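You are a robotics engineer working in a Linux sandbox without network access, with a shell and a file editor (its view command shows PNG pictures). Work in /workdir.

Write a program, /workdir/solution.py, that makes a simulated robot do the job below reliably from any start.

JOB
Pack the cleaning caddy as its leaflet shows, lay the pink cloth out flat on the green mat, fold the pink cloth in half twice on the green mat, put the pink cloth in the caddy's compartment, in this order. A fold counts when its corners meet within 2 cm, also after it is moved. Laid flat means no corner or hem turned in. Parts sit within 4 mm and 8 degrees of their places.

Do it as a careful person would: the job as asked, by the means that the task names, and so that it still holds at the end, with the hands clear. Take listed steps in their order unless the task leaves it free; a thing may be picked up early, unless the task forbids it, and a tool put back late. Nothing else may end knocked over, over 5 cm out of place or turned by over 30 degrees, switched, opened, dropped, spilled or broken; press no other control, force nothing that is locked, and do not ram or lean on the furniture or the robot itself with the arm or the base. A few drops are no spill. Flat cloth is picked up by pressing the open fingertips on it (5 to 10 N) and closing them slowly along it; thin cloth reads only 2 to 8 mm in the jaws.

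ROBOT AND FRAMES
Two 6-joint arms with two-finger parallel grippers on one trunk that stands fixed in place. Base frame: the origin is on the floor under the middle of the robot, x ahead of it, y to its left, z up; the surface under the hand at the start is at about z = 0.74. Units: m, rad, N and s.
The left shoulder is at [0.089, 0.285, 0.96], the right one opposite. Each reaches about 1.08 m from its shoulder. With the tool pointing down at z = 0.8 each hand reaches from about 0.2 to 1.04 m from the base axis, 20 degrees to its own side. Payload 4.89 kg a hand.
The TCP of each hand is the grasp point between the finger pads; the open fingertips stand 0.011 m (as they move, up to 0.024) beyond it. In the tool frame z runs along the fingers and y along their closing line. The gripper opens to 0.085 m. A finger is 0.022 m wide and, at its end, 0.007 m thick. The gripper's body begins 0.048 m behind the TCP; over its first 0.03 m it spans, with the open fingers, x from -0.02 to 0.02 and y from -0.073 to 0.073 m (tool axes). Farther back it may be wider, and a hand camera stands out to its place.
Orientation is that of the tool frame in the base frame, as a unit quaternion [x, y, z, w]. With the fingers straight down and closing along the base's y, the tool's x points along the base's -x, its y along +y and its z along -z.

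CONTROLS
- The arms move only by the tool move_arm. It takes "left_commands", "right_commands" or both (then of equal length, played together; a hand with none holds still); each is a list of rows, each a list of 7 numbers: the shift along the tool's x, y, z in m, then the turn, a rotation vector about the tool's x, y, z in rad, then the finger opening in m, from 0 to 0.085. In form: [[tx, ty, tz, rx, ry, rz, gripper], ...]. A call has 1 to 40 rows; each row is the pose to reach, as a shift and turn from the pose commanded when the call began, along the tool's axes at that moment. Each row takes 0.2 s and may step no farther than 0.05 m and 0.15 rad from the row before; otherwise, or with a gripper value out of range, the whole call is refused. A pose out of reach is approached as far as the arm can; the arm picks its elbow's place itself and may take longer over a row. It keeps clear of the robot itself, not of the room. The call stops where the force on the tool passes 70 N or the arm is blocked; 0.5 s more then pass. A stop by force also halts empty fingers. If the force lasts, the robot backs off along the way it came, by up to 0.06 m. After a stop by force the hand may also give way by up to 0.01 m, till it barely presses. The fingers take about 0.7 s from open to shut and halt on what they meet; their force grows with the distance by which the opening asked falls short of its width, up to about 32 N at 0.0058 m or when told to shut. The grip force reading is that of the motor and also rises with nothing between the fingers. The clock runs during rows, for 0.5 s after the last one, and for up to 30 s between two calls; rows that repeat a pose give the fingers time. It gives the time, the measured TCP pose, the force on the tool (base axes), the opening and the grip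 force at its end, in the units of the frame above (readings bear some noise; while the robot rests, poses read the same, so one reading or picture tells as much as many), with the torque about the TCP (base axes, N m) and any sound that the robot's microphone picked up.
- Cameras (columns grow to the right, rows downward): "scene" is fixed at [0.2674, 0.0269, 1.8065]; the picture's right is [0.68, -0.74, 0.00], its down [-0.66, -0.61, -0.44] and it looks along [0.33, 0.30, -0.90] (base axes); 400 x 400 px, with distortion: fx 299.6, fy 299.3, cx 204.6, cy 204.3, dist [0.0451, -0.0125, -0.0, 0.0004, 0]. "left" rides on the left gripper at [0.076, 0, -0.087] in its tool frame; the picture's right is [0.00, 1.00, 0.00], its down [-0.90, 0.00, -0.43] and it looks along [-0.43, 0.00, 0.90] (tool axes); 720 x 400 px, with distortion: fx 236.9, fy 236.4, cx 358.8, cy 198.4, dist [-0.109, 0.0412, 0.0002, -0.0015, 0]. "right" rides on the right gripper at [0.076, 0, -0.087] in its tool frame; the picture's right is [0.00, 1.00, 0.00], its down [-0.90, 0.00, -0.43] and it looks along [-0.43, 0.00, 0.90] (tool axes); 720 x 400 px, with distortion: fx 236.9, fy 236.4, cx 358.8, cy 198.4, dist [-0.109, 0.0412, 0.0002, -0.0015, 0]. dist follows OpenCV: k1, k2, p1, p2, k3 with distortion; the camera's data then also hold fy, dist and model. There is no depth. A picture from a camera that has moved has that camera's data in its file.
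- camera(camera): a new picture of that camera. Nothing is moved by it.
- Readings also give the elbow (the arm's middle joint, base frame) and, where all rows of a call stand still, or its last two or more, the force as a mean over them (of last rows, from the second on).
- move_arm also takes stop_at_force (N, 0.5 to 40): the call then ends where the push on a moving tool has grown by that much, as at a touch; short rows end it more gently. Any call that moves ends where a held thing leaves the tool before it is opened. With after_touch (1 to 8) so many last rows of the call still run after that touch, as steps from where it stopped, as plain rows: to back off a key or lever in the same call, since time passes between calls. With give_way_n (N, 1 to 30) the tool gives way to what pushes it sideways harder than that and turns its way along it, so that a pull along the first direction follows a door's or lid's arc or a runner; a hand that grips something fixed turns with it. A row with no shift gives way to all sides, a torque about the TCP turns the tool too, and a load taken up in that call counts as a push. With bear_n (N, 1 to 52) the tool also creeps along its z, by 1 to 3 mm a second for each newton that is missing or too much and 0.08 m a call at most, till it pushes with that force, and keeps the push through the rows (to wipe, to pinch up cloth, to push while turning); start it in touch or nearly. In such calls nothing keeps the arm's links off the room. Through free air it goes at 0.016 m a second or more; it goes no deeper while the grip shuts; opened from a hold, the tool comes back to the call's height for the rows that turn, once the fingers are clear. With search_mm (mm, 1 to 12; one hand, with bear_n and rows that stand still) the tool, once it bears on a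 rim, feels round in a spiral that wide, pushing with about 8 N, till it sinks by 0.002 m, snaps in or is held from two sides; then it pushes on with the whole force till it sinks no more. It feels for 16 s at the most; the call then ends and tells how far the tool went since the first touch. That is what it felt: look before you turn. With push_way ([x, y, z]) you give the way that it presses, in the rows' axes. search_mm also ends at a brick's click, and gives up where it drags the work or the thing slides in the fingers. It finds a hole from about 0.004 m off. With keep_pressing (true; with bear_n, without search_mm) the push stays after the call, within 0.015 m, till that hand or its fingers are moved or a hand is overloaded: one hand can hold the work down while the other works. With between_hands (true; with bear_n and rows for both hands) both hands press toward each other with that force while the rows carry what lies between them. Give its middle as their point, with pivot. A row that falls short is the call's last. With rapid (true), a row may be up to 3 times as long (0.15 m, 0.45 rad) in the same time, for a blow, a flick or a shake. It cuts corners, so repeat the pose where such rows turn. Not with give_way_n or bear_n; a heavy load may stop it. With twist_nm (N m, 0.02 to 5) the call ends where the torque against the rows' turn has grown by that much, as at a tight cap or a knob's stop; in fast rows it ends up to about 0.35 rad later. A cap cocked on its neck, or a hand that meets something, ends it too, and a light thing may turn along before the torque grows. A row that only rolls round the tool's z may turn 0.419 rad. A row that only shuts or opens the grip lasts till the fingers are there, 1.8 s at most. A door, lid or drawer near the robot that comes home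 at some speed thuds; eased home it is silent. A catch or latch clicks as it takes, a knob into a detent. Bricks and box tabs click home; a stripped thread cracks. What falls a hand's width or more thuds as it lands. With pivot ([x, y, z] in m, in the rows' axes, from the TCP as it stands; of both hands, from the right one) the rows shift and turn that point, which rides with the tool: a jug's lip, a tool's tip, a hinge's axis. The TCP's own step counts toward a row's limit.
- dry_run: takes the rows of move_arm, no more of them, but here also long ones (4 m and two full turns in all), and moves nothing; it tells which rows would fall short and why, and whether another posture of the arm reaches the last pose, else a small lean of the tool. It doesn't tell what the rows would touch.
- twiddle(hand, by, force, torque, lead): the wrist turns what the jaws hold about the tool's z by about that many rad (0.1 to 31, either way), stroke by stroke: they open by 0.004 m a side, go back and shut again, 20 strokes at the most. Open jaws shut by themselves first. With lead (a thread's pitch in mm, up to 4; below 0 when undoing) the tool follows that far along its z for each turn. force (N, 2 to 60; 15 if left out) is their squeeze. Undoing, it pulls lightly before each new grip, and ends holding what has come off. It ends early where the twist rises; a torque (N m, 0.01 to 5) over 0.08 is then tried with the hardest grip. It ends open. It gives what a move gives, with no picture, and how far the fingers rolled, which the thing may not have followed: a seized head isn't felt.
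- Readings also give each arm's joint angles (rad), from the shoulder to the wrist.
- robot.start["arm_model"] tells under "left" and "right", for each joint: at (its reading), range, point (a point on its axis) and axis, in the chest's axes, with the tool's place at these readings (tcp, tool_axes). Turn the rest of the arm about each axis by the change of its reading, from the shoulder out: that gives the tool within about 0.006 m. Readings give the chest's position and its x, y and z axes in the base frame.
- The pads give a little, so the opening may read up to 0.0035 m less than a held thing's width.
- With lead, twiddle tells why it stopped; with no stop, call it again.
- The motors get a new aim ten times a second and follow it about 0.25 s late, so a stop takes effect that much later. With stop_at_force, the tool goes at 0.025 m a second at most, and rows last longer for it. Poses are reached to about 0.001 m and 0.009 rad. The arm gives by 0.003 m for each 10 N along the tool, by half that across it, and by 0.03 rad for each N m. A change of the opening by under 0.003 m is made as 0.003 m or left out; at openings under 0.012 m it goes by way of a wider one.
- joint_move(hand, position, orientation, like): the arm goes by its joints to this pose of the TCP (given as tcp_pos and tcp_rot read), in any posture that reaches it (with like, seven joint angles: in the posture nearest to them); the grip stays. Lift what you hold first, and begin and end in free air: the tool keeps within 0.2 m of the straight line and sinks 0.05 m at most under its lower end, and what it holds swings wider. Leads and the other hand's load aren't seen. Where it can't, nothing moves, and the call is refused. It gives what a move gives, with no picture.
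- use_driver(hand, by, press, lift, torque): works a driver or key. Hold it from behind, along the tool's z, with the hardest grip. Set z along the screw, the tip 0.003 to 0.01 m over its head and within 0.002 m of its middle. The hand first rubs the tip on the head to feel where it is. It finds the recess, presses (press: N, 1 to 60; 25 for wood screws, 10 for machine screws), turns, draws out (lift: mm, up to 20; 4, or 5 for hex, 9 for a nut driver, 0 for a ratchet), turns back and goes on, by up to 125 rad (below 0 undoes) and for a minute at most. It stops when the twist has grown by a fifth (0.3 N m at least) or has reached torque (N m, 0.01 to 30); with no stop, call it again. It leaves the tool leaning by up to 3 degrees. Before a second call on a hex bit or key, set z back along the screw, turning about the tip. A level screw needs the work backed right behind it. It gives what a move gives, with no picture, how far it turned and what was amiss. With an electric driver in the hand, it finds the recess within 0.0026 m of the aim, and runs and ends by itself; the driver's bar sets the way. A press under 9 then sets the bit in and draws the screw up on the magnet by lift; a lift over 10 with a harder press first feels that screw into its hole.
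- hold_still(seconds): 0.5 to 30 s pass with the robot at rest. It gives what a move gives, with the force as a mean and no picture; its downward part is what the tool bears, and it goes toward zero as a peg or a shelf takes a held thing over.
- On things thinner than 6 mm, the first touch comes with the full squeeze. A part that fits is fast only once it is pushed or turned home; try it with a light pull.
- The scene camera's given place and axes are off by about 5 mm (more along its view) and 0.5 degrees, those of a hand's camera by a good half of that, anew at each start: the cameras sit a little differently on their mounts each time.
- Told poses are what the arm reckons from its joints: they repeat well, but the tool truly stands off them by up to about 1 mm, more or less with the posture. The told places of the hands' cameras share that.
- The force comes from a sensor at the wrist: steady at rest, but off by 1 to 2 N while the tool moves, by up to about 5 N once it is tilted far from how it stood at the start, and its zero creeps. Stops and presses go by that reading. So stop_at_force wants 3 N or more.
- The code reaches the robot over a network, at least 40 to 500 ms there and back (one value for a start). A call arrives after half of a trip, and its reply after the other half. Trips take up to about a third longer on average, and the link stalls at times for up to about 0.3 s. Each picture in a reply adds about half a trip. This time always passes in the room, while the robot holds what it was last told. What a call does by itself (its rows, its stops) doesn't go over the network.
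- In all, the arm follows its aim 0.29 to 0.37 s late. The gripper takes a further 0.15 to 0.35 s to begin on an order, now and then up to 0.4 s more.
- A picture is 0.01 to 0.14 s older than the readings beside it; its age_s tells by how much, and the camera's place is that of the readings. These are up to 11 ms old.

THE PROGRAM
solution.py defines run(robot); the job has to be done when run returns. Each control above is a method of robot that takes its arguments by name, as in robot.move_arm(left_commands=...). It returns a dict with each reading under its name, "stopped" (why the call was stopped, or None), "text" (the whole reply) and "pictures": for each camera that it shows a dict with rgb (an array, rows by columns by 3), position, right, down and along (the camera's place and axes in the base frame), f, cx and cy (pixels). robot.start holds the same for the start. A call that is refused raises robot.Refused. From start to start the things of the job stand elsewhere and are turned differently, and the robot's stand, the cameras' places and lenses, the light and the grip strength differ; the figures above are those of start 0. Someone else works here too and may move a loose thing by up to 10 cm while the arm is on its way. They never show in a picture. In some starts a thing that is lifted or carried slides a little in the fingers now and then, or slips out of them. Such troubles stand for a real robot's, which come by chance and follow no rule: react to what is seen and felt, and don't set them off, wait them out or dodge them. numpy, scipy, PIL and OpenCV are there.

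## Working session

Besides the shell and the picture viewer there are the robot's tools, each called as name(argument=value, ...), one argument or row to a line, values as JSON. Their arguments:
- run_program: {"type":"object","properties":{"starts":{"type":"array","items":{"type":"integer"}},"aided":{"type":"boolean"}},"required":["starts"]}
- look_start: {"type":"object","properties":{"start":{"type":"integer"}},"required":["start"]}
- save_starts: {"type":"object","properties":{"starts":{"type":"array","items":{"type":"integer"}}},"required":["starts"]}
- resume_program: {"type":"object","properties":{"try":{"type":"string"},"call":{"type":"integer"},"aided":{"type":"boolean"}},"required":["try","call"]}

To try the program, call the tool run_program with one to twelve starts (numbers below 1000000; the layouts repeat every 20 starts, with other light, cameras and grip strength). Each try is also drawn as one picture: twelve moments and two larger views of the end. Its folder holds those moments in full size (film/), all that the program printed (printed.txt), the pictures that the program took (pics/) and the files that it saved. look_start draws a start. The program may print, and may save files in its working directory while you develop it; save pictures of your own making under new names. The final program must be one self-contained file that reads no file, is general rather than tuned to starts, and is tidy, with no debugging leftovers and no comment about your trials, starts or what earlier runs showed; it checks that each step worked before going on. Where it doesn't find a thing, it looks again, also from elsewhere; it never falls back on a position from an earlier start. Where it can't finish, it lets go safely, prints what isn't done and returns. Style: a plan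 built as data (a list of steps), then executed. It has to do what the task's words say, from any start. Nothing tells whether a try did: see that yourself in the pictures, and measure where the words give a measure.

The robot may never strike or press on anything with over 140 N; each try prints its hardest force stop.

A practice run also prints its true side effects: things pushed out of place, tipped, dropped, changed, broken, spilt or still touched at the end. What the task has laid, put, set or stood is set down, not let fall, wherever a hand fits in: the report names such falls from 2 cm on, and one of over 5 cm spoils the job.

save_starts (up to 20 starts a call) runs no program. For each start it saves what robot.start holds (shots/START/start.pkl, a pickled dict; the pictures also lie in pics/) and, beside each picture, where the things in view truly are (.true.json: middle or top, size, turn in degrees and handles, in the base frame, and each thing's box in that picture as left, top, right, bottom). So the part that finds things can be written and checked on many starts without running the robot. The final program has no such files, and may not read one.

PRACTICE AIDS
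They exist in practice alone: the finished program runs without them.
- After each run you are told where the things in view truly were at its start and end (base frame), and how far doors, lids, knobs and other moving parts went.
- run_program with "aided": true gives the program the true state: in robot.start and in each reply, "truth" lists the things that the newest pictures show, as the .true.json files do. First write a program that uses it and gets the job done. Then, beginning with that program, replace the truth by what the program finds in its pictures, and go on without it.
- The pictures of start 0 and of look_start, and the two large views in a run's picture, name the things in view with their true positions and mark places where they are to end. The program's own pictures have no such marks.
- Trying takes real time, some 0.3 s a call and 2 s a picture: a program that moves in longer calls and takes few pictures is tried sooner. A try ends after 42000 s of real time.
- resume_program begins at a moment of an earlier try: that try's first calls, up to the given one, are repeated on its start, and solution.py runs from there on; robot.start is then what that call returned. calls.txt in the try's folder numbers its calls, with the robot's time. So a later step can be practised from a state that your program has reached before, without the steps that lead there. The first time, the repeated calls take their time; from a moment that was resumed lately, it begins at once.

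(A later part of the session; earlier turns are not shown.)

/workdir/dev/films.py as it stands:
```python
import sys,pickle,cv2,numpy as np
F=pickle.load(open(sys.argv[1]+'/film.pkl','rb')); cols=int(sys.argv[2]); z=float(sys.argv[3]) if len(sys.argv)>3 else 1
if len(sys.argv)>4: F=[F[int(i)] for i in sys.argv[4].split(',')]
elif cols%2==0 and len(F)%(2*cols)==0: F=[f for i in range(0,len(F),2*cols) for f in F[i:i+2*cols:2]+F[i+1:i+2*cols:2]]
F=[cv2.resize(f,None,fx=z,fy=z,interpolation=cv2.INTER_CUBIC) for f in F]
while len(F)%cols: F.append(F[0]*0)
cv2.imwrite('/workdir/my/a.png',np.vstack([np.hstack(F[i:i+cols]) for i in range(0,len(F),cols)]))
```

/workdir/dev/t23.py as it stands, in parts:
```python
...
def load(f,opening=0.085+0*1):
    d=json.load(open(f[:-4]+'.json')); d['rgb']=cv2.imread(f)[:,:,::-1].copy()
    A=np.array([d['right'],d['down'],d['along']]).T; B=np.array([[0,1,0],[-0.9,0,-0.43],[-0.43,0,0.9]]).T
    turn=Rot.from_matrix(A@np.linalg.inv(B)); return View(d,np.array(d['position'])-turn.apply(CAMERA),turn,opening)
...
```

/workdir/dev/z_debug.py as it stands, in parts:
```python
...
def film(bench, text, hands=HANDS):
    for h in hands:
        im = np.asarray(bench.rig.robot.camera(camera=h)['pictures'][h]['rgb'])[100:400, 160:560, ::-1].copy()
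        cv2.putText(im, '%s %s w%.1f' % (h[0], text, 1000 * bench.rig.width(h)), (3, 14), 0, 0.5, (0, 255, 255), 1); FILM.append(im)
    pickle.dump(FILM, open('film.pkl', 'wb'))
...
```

```bash
cd /workdir/runs; grep -E 'MOVE|PINCH|span|TROUBLE|flat\?|^== |depths|folded|TRUE (let|swept|opened|seen)|stroke lack' 040_start301/log.txt | sed -E 's/, /,/g; s/0\.//g' | cut -c1-170; python3 - <<'E'
import glob,cv2,numpy as np
ims=[cv2.resize(cv2.imread(f)[20:500,30:490],(330,345),interpolation=cv2.INTER_AREA) for f in sorted(glob.glob('040_start301/snap_*.jpg'))]
while len(ims)%6: ims.append(ims[0]*0)
cv2.imwrite('/workdir/my/b.png',np.vstack([np.hstack(ims[i:i+6]) for i in range(0,len(ims),6)]))
E
python3 ../dev/films.py 040_start301 6 0.82 $(python3 -c "
import pickle;n=len(pickle.load(open('040_start301/film.pkl','rb')));print(','.join(map(str,list(range(18))+list(range(n-12,n)))))")
```

```text
   TRUE seen 1 [[821,-122,741],[828,173,748],[533,187,741],[524,-107,741]] 01 295 23 294 03 297 12 295 02 422 13 413 open 99
   flat? sides [295 296 297 294] stray 004 area 1.011 [003         003]
   corner depths [2.2 3 5 8]
   MOVE spread
   PINCH left try 0 open 040 w 0029 corner 1 27mm
   PINCH right try 0 open 040 w 0029 corner 0 24mm
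   span 259 way 1
   TRUE seen 2 [[774,-113,741],[779,178,749],[485,19,741],[481,-107,741]] 01 291 23 297 03 293 12 294 02 419 13 412 open 1.0
   flat? sides [297 3   296 298] stray 005 area 1.023 [004 008 004    ]
   corner depths [4.9 4.1 3.  3. ]
   MOVE spread
   PINCH left try 0 open 040 w 0029 corner 2 26mm
   PINCH right try 0 open 040 w 0029 corner 3 20mm
   span 260 way -1
   TRUE seen 3 [[769,-109,741],[762,182,749],[469,181,741],[477,-114,741]] 01 291 23 295 03 292 12 293 02 417 13 411 open 1.0
   flat? sides [297 298 297 297] stray 005 area 1.022 [005 006 007 005]
   corner depths [4.8 4.9 4.5 3.2]
   MOVE spread
   PINCH left try 0 open 040 w 0029 corner 1 27mm
   PINCH right try 0 open 040 w 0029 corner 0 16mm
   span 266 way 1
== lay_flat
   TRUE seen 4 [[776,-109,741],[771,184,748],[507,208,741],[48,-087,741]] 01 293 23 296 03 297 12 265 02 416 13 398 open 97
   TRUE seen 5 [[776,-109,741],[771,184,748],[507,208,741],[48,-087,741]] 01 293 23 296 03 297 12 265 02 416 13 398 open 97
   TRUE seen 6 [[776,-109,741],[771,184,748],[507,208,741],[48,-087,741]] 01 293 23 296 03 297 12 265 02 416 13 398 open 97
   flat? sides [3   304 296 268] stray 009 area 982 [015 003 047 031]
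   corner depths [ 4.8  8.6 -7  5. ]
   MOVE stroke 2
   stroke lack 004 gap 012 [[488,057],[777,03]]
   stroke lack 024 gap 011 [[501,173],[77,146]]
   TRUE seen 7 [[774,-111,741],[802,176,749],[511,211,741],[482,-083,741]] 01 288 23 295 03 293 12 293 02 416 13 412 open 1.0
   TRUE seen 8 [[774,-111,741],[802,176,749],[511,211,741],[482,-083,741]] 01 288 23 295 03 293 12 293 02 416 13 412 open 1.0
   TRUE seen 9 [[774,-111,741],[802,176,749],[511,211,741],[482,-083,741]] 01 288 23 295 03 293 12 293 02 416 13 412 open 1.0
   flat? sides [3   296 296 296] stray 005 area 1.019 [003 007 007 003]
== fold_once
   PINCH left try 0 open 040 w 0029 corner 0 129mm
   PINCH right try 0 open 040 w 0029 corner 3 130mm
   TRUE seen 10 [[766,-052,743],[766,-049,741],[469,-051,741],[472,-053,742]] 01 4 23 4 03 294 12 297 02 297 13 294 open 52
   folded? sides [1497 2997 1513 3014] stray 0045
== fold_again
   TRUE opened [[469,-049,77],[495,-039,756],[462,-051,741],[465,-053,742]] 01 31 23 4 03 29 12 38 02 30 13 36 open 26
   TRUE let go [[46,-054,746],[492,-041,754],[462,-051,741],[465,-053,742]] 01 35 23 4 03 6 12 34 02 6 13 32 open 26
   TRUE swept [[45,-06,746],[47,-053,755],[453,-057,741],[455,-059,742]] 01 23 23 3 03 6 12 22 02 7 13 21 open 26
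   TRUE seen 11 [[45,-06,746],[47,-053,755],[453,-057,741],[455,-059,742]] 01 23 23 3 03 6 12 22 02 7 13 21 open 26
   folded? sides [1483 1542 1507 146 ] stray 0039
```

View /workdir/my/b.png

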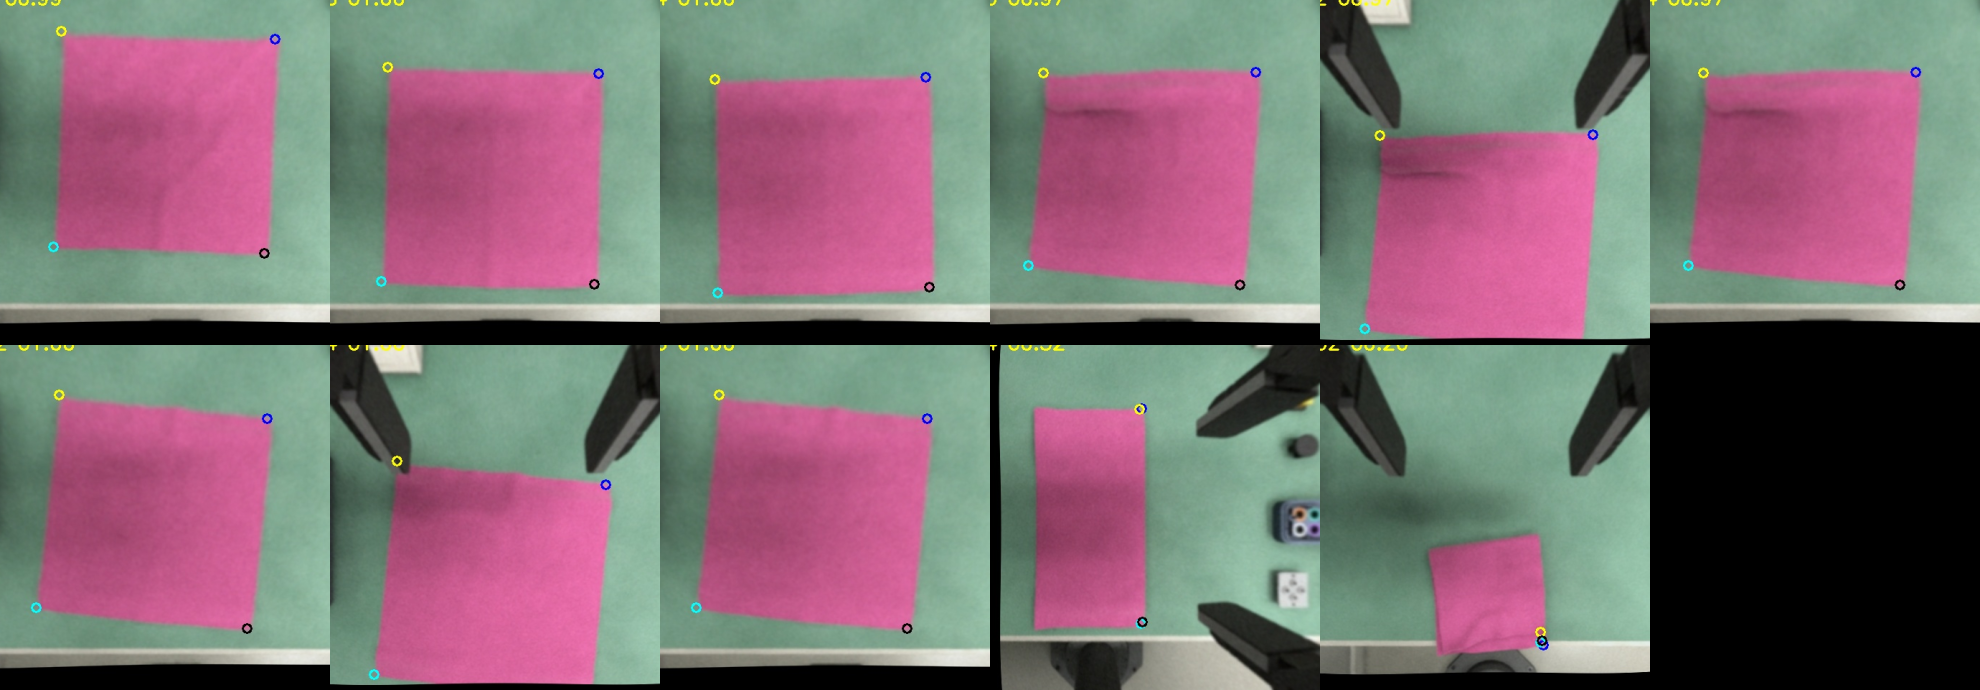

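View /workdir/my/a.png

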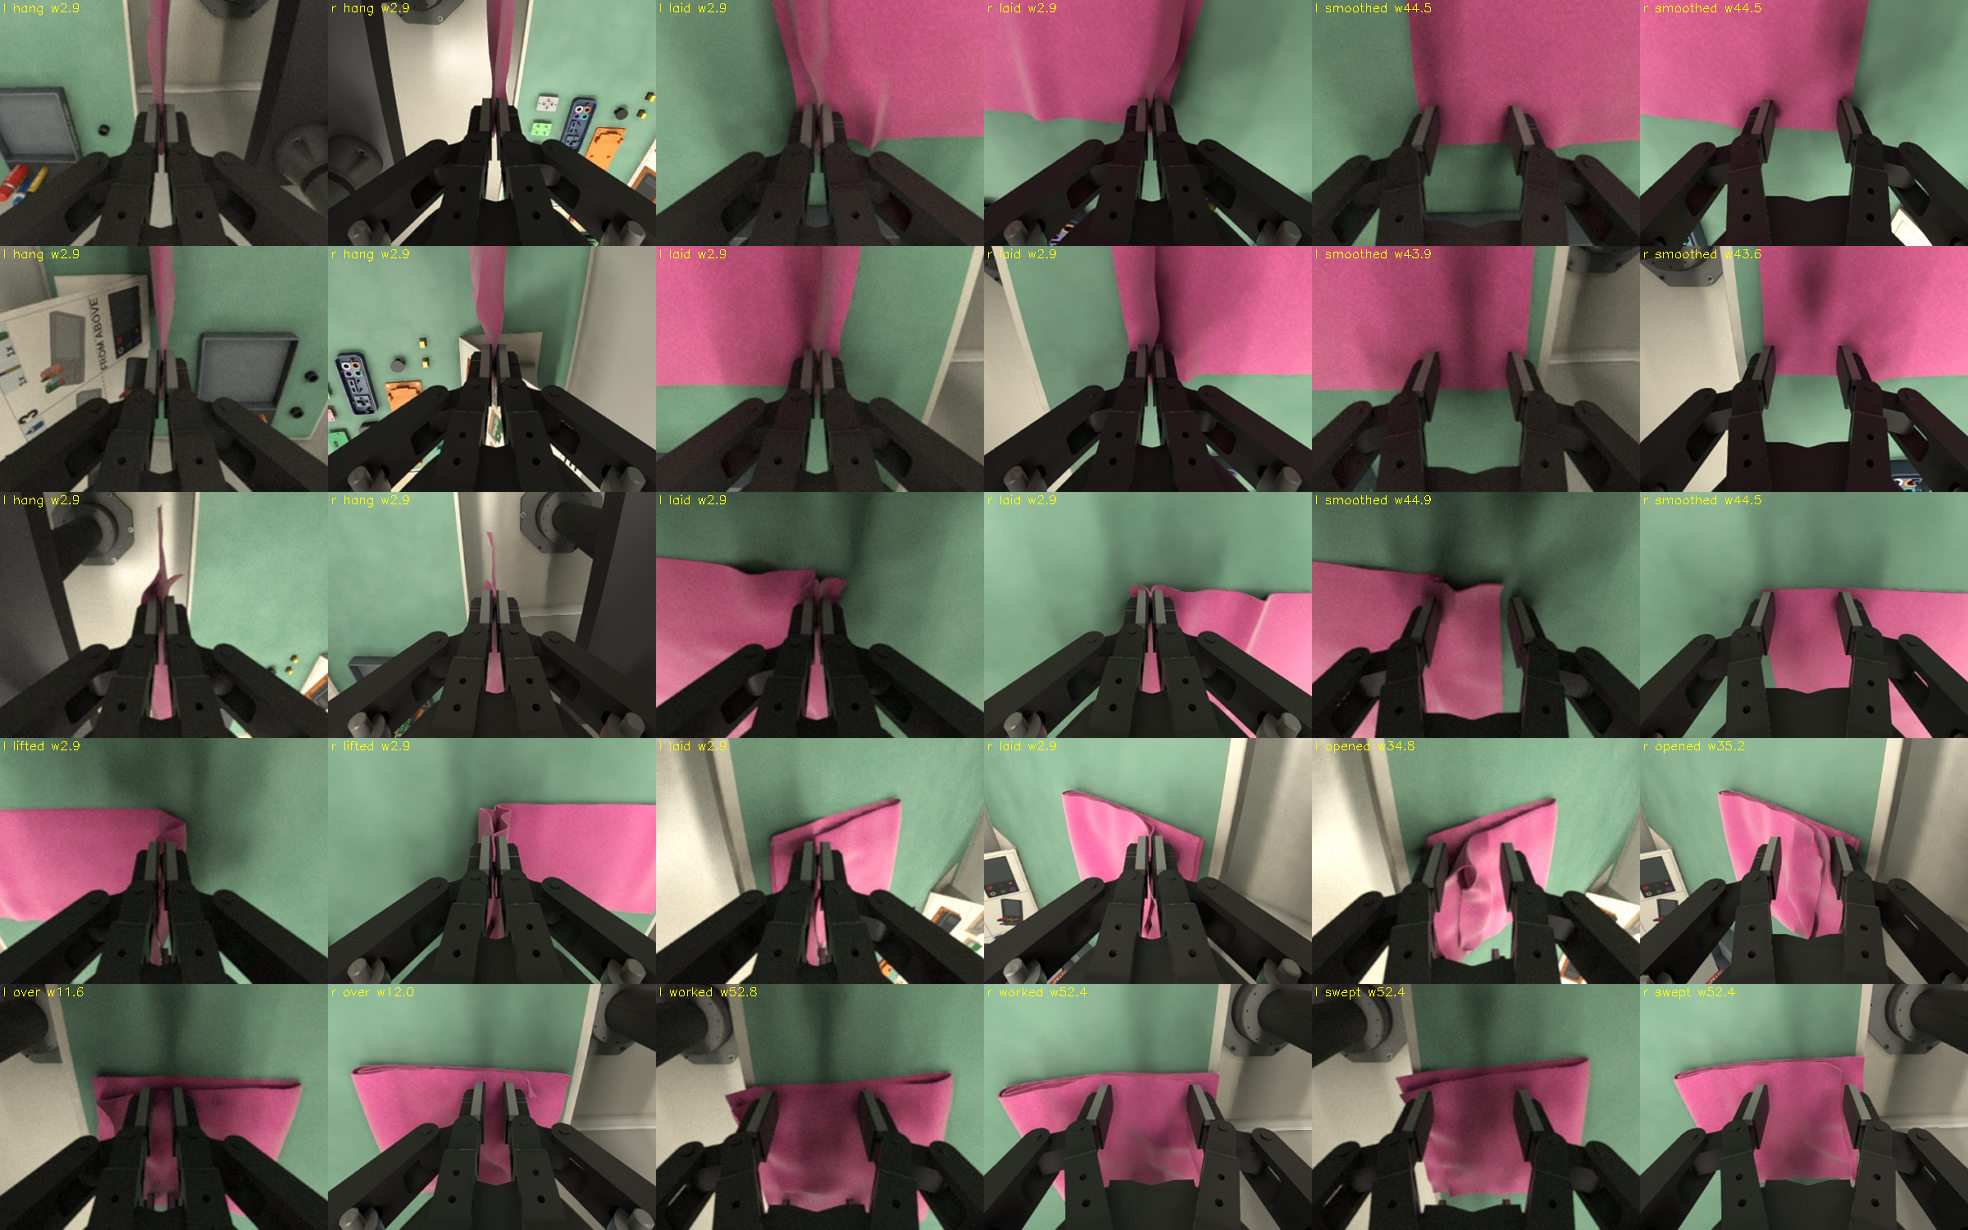

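```bash
cd /workdir; ls dev/v*/; for v in v4 v5 v6; do echo "#### $v"; sed -n '/def fold_again/,/def stow/p' dev/$v/j_fold.py 2>/dev/null | head -50; done; grep -lE 'fold_again|half again' runs/*/log.txt
```

```text
dev/v3/:
a_core.py
b_room.py
c_sight.py
d_items.py
e_common.py
f_bench.py
g_pack.py
h_outline.py
i_cloth.py
i_cloth_v1.py
i_cloth_v2.py
j_fold.py
z_debug.py

dev/v4/:
a_core.py
b_room.py
c_sight.py
d_items.py
e_common.py
f_bench.py
g_pack.py
h_outline.py
i_cloth.py
i_cloth_v1.py
i_cloth_v2.py
j_fold.py
z_debug.py

dev/v5/:
a_core.py
b_room.py
c_sight.py
d_items.py
e_common.py
f_bench.py
g_pack.py
h_outline.py
i_cloth.py
i_cloth_v1.py
i_cloth_v2.py
j_fold.py
k_plan.py
z_debug.py

dev/v6/:
a_core.py
b_room.py
c_sight.py
d_items.py
e_common.py
f_bench.py
g_pack.py
h_outline.py
i_cloth.py
i_cloth_v1.py
i_cloth_v2.py
j_fold.py
k_plan.py
z_debug.py

dev/v7/:
a_core.py
b_room.py
c_sight.py
d_items.py
e_common.py
f_bench.py
g_pack.py
h_outline.py
i_cloth.py
i_cloth_v1.py
i_cloth_v2.py
j_fold.py
k_plan.py
z_debug.py

dev/v8/:
a_core.py
b_room.py
c_sight.py
d_items.py
e_common.py
f_bench.py
g_pack.py
h_outline.py
i_cloth.py
i_cloth_v1.py
i_cloth_v2.py
j_fold.py
k_plan.py
z_debug.py
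#### v4
def fold_again(bench):
    corners, _ = framed(bench.cloth, heading(0))
    ends = (corners[0] + corners[3]) / 2, (corners[1] + corners[2]) / 2
    way = drape(bench, plan_drape(bench, ends, 0.015, 0.045, [heading(np.pi)], 0.95), 0.003, 4)
    check_folded(bench.cloth, way, CLOTH / 2, CLOTH / 2)


def stow(bench):
#### v5
def fold_again(bench):
    drape(bench, 0.015, 0.055 if VARIANT & 2 else 0.045, [heading(np.pi)], (1.15, 0.9, 0.6))


def bite(bench):
    """Grips the folded cloth at its last fold, with the left hand aslant, and lifts it."""
    rig, lean = bench.rig, 0.7
    corners, _ = framed(bench.cloth, heading(np.pi))
    edge, yaw = (corners[2] + corners[3]) / 2 + [0.002, 0], angle_of(corners[2] - corners[3])
    out = heading(yaw + np.pi / 2)
    turn = Rot.from_rotvec(lean * np.cross(UP, at(out, 0))) * down(yaw)

    def jaws(back, opening, rise=0.0):
        lower_tip = at(edge + back * out, MAT_Z + 0.002 + 0.007 * np.sin(lean) + rise)
        return lower_tip - turn.apply([0, opening / 2, tip_reach(opening)]), turn, opening

    travel(rig, bench.room, 'left', *jaws(0.02, 0.05, 0.06))
    rig.follow({'left': [jaws(0.015, 0.05), jaws(0.002, 0.05)]})
    rig.follow({'left': [jaws(0.002 - 0.02 * t, 0.05 - 0.034 * t) for t in np.linspace(0, 1, 9)[1:]]})
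    rig.fingers(['left'], [0.01, 0, 0])
    show(bench, 'bitten'); film(bench, 'bitten', ['left'])
    if not holding(rig, ['left']):
        let_go(rig, ['left'])
        raise Trouble('the fingers have missed the cloth')
    bench.spots = {'left': Spot(edge, out, 0, 0.05)}
    carry(rig, {'left': [tip_pose(rig, 'left', at(edge - back * out, MAT_Z + rise), turn) for back, rise in ((0.045, 0.1), (0.07, 0.185))]},
          step=0.02)
    show(bench, 'up'); film(bench, 'up', ['left'])


def stow(bench):
#### v6
def fold_again(bench):
    """Draws the hanging halves over the bench's front edge, so that the closed corner comes to lie next to the caddy."""
    end = np.array([bench.zone.front + 0.165, bench.zone.left - 0.115])
    drape(bench, 0.015, TRIAL['gather'], heading(0), end, ((0.215, 0.17, 0), (0.215, 0.07, 0.7), (0.1, 0.035, 0.7), (0, 0.016, 0.7)))


def stow(bench):
runs/022_start212/log.txt
runs/022_start219/log.txt
runs/023_start19/log.txt
runs/024_start19/log.txt
runs/026_start19/log.txt
runs/027_start19/log.txt
runs/032_start303/log.txt
runs/032_start308/log.txt
runs/035_start301/log.txt
runs/036_start301/log.txt
runs/037_start301/log.txt
runs/039_start412/log.txt
runs/039_start414/log.txt
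runs/039_start415/log.txt
runs/039_start416/log.txt
runs/039_start418/log.txt
runs/039_start419/log.txt
runs/039_start422/log.txt
runs/040_start301/log.txt
```

```bash
cd /workdir/runs; for d in 022_start212 022_start219 023_start19 024_start19 026_start19 027_start19 032_start303 032_start308 035_start301 036_start301 037_start301; do echo "### $d"; awk '/^==/{on=($0~/again/)} on' $d/log.txt | grep -E 'PINCH|TRUE (pinched|worked|hang|lifted|laid|seen)|TROUBLE' | sed -E 's/, /,/g; s/0\.//g; s/\[\[.*\]\]//' | cut -c1-110 | head -14; done; sed -n '/^def drape/,/^def fold_once/p' ../dev/v6/j_fold.py
```

```text
### 022_start212
   PINCH left try 0 open 050 w 0036 corner 1 133mm
   TRUE pinched  01 245 23 257 03 27 12 24 02 267 13 234 open 44
   TRUE hang  01 42 23 18 03 10 12 36 02 23 13 39 open 08
   TRUE seen 13  01 32 23 11 03 23 12 34 02 19 13 25 open 27
### 022_start219
   PINCH left try 0 open 050 w 0036 corner 3 145mm
   TRUE pinched  01 273 23 272 03 6 12 11 02 274 13 271 open 44
   TRUE hang  01 29 23 54 03 24 12 25 02 54 13 33 open 1
   TRUE seen 13  01 38 23 39 03 24 12 29 02 61 13 20 open 28
### 023_start19
   PINCH left try 0 open 045 w 0051 corner 2 130mm
   PINCH right try 0 open 045 w 0038 corner 2 183mm
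   TRUE pinched  01 5 23 5 03 262 12 264 02 261 13 265 open 46
   TRUE hang  01 10 23 15 03 29 12 8 02 16 13 22 open 07
   TRUE seen 7  01 17 23 4 03 17 12 2 02 18 13 6 open 26
   TRUE seen 8  01 17 23 4 03 17 12 2 02 18 13 6 open 26
### 024_start19
   PINCH left try 0 open 045 w 0038 corner 0 124mm
   PINCH right try 0 open 045 w 0038 corner 0 179mm
   TRUE pinched  01 8 23 9 03 259 12 259 02 251 13 267 open 45
   TRUE hang  01 18 23 20 03 16 12 32 02 26 13 32 open 09
   TRUE seen 4  01 12 23 18 03 10 12 14 02 16 13 20 open 27
### 026_start19
TROUBLE the middle of the cloth is out of reach
### 027_start19
   PINCH left try 0 open 060 w 0112 corner 2 120mm
   PINCH right try 0 open 060 w 0096 corner 0 173mm
   TRUE pinched  01 7 23 12 03 252 12 247 02 241 13 258 open 43
TROUBLE stopped in row 21 (left hand): the arm was blocked (forearm on something outside); the commanded pose 
### 032_start303
   PINCH left try 0 open 045 w 0031 corner 1 126mm
   PINCH right try 0 open 045 w 0044 corner 1 181mm
   TRUE pinched  01 3 23 9 03 256 12 261 02 264 13 253 open 45
   TRUE lifted  01 79 23 70 03 19 12 37 02 76 13 82 open 09
   TRUE hang  01 100 23 101 03 35 12 14 02 87 13 114 open 12
   TRUE laid  01 111 23 83 03 18 12 18 02 99 13 97 open 31
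   TRUE seen 10  01 110 23 83 03 18 12 17 02 99 13 96 open 31
TROUBLE the fold is not neat
### 032_start308
   PINCH left try 0 open 045 w 0043 corner 1 128mm
   PINCH right try 0 open 045 w 0024 corner 1 181mm
   TRUE pinched  01 259 23 265 03 5 12 13 02 266 13 258 open 46
   TRUE lifted  01 43 23 29 03 11 12 10 02 37 13 36 open 12
   TRUE hang  01 33 23 17 03 19 12 11 02 26 13 23 open 09
   TRUE laid  01 17 23 14 03 12 12 13 02 14 13 22 open 25
   TRUE seen 16  01 17 23 14 03 12 12 13 02 14 13 22 open 26
### 035_start301
   PINCH left try 0 open 045 w 0072 corner 3 182mm
   PINCH right try 0 open 045 w 0032 corner 1 130mm
   TRUE pinched  01 262 23 279 03 5 12 20 02 278 13 263 open 45
   TRUE lifted  01 18 23 137 03 174 12 79 02 85 13 181 open 14
   TRUE hang  01 9 23 19 03 158 12 145 02 145 13 159 open 13
   TRUE laid  01 5 23 34 03 164 12 135 02 139 13 161 open 38
   TRUE seen 3  01 6 23 35 03 166 12 136 02 139 13 162 open 39
   TRUE seen 4  01 6 23 35 03 166 12 136 02 139 13 162 open 39
   TRUE seen 5  01 6 23 35 03 166 12 136 02 139 13 162 open 39
   TRUE seen 6  01 6 23 35 03 166 12 136 02 139 13 162 open 39
TROUBLE the fold is not neat
### 036_start301
   PINCH left try 0 open 066 w 0044 corner 3 175mm
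   PINCH right try 0 open 066 w 0044 corner 3 118mm
   TRUE pinched  01 239 23 256 03 5 12 24 02 259 13 237 open 41
   TRUE lifted  01 33 23 44 03 7 12 46 02 50 13 30 open 07
   TRUE hang  01 32 23 44 03 9 12 45 02 52 13 29 open 07
   TRUE laid  01 9 23 37 03 5 12 40 02 42 13 7 open 25
   TRUE seen 3  01 9 23 37 03 5 12 40 02 42 13 7 open 27
TROUBLE the fold is not neat
### 037_start301
   TRUE lifted  01 26 23 4 03 223 12 222 02 227 13 218 open 39
   TRUE laid  01 25 23 4 03 36 12 36 02 38 13 32 open 26
   TRUE seen 3  01 27 23 3 03 8 12 29 02 6 13 27 open 27
def drape(bench, inset, opening, way, end, stations):
    """Lifts the cloth by its middle line, so that its halves hang together, and lays them down."""
    rig = bench.rig
    spots, lift, lay = plan_drape(bench, inset, opening, way, end, stations)
    bench.folds += 1
    pinch(bench, spots)
    show(bench, 'pinched'); film(bench, 'pinched', HANDS if bench.folds == 2 else ())
    carry(rig, {hand: lift[hand][:1] for hand in HANDS}, step=0.03)
    show(bench, 'lifted'); film(bench, 'lifted', HANDS if bench.folds == 2 else ())
    carry(rig, {hand: lift[hand][1:] + lay[hand][:1] for hand in HANDS}, step=0.03, rest=4)
    show(bench, 'hang')
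    carry(rig, {hand: lay[hand][1:] for hand in HANDS}, step=0.025, rest=1)
    show(bench, 'laid'); film(bench, 'laid', HANDS if bench.folds == 2 else ())
    let_go(rig, HANDS, 0.025)
    see_folded(bench, end - 0.065 * way)


def fold_once(bench):
```

```bash
cd /workdir; ls; ls dev; wc -l dev/*.py | tail -50; cat dev/mk.sh
```

```text
__pycache__
dev
my
pics
runs
shots
solution.py
start0
a_core.py
b_room.py
base.py
brief.sh
c_sight.py
camlib.py
d_items.py
e1.py
e2.py
e3.py
e4.py
e5.py
e_common.py
ed.py
f_bench.py
films.py
g_pack.py
h_outline.py
i_cloth.py
i_cloth_v1.py
i_cloth_v2.py
j_fold.py
k_plan.py
landings.py
mk.sh
mont.py
notes.py
off.py
r1.py
r10.py
r11.py
r2.py
r2b.py
r4.py
r5.py
r6.py
r7.py
r8.py
r9.py
short.sh
snaps.py
t1.py
t10.py
t11.py
t12.py
t13.py
t14.py
t15.py
t16.py
t17.py
t18.py
t19.py
t2.py
t20.py
t21.py
t22.py
t23.py
t24.py
t25.py
t26.py
t27.py
t28.py
t29.py
t3.py
t30.py
t31.py
t32.py
t33.py
t4.py
t5.py
t6.py
t7.py
t8.py
t9.py
truth.py
v3
v4
v5
v6
v7
v8
w.sh
z_debug.py
zoom.py
     8 dev/off.py
    12 dev/r1.py
    12 dev/r10.py
    17 dev/r11.py
    15 dev/r2.py
     9 dev/r2b.py
    10 dev/r4.py
     7 dev/r5.py
    23 dev/r6.py
     8 dev/r7.py
    19 dev/r8.py
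     7 dev/r9.py
     9 dev/snaps.py
    11 dev/t1.py
    40 dev/t10.py
    28 dev/t11.py
    22 dev/t12.py
    13 dev/t13.py
    12 dev/t14.py
    29 dev/t15.py
    20 dev/t16.py
    15 dev/t17.py
    38 dev/t18.py
    14 dev/t19.py
    15 dev/t2.py
    22 dev/t20.py
    18 dev/t21.py
    17 dev/t22.py
    24 dev/t23.py
    18 dev/t24.py
    21 dev/t25.py
    13 dev/t26.py
    31 dev/t27.py
    11 dev/t28.py
    10 dev/t29.py
    17 dev/t3.py
    46 dev/t30.py
    17 dev/t31.py
    12 dev/t32.py
    13 dev/t33.py
    17 dev/t4.py
    25 dev/t5.py
    12 dev/t6.py
    17 dev/t7.py
    38 dev/t8.py
    29 dev/t9.py
     7 dev/truth.py
   113 dev/z_debug.py
    18 dev/zoom.py
  3923 total
#!/bin/bash
cd /workdir/dev; cat a_core.py b_room.py c_sight.py d_items.py f_bench.py g_pack.py "$@" > ../solution.py; python3 -m pyflakes ../solution.py 2>/dev/null || python3 -m py_compile ../solution.py
```

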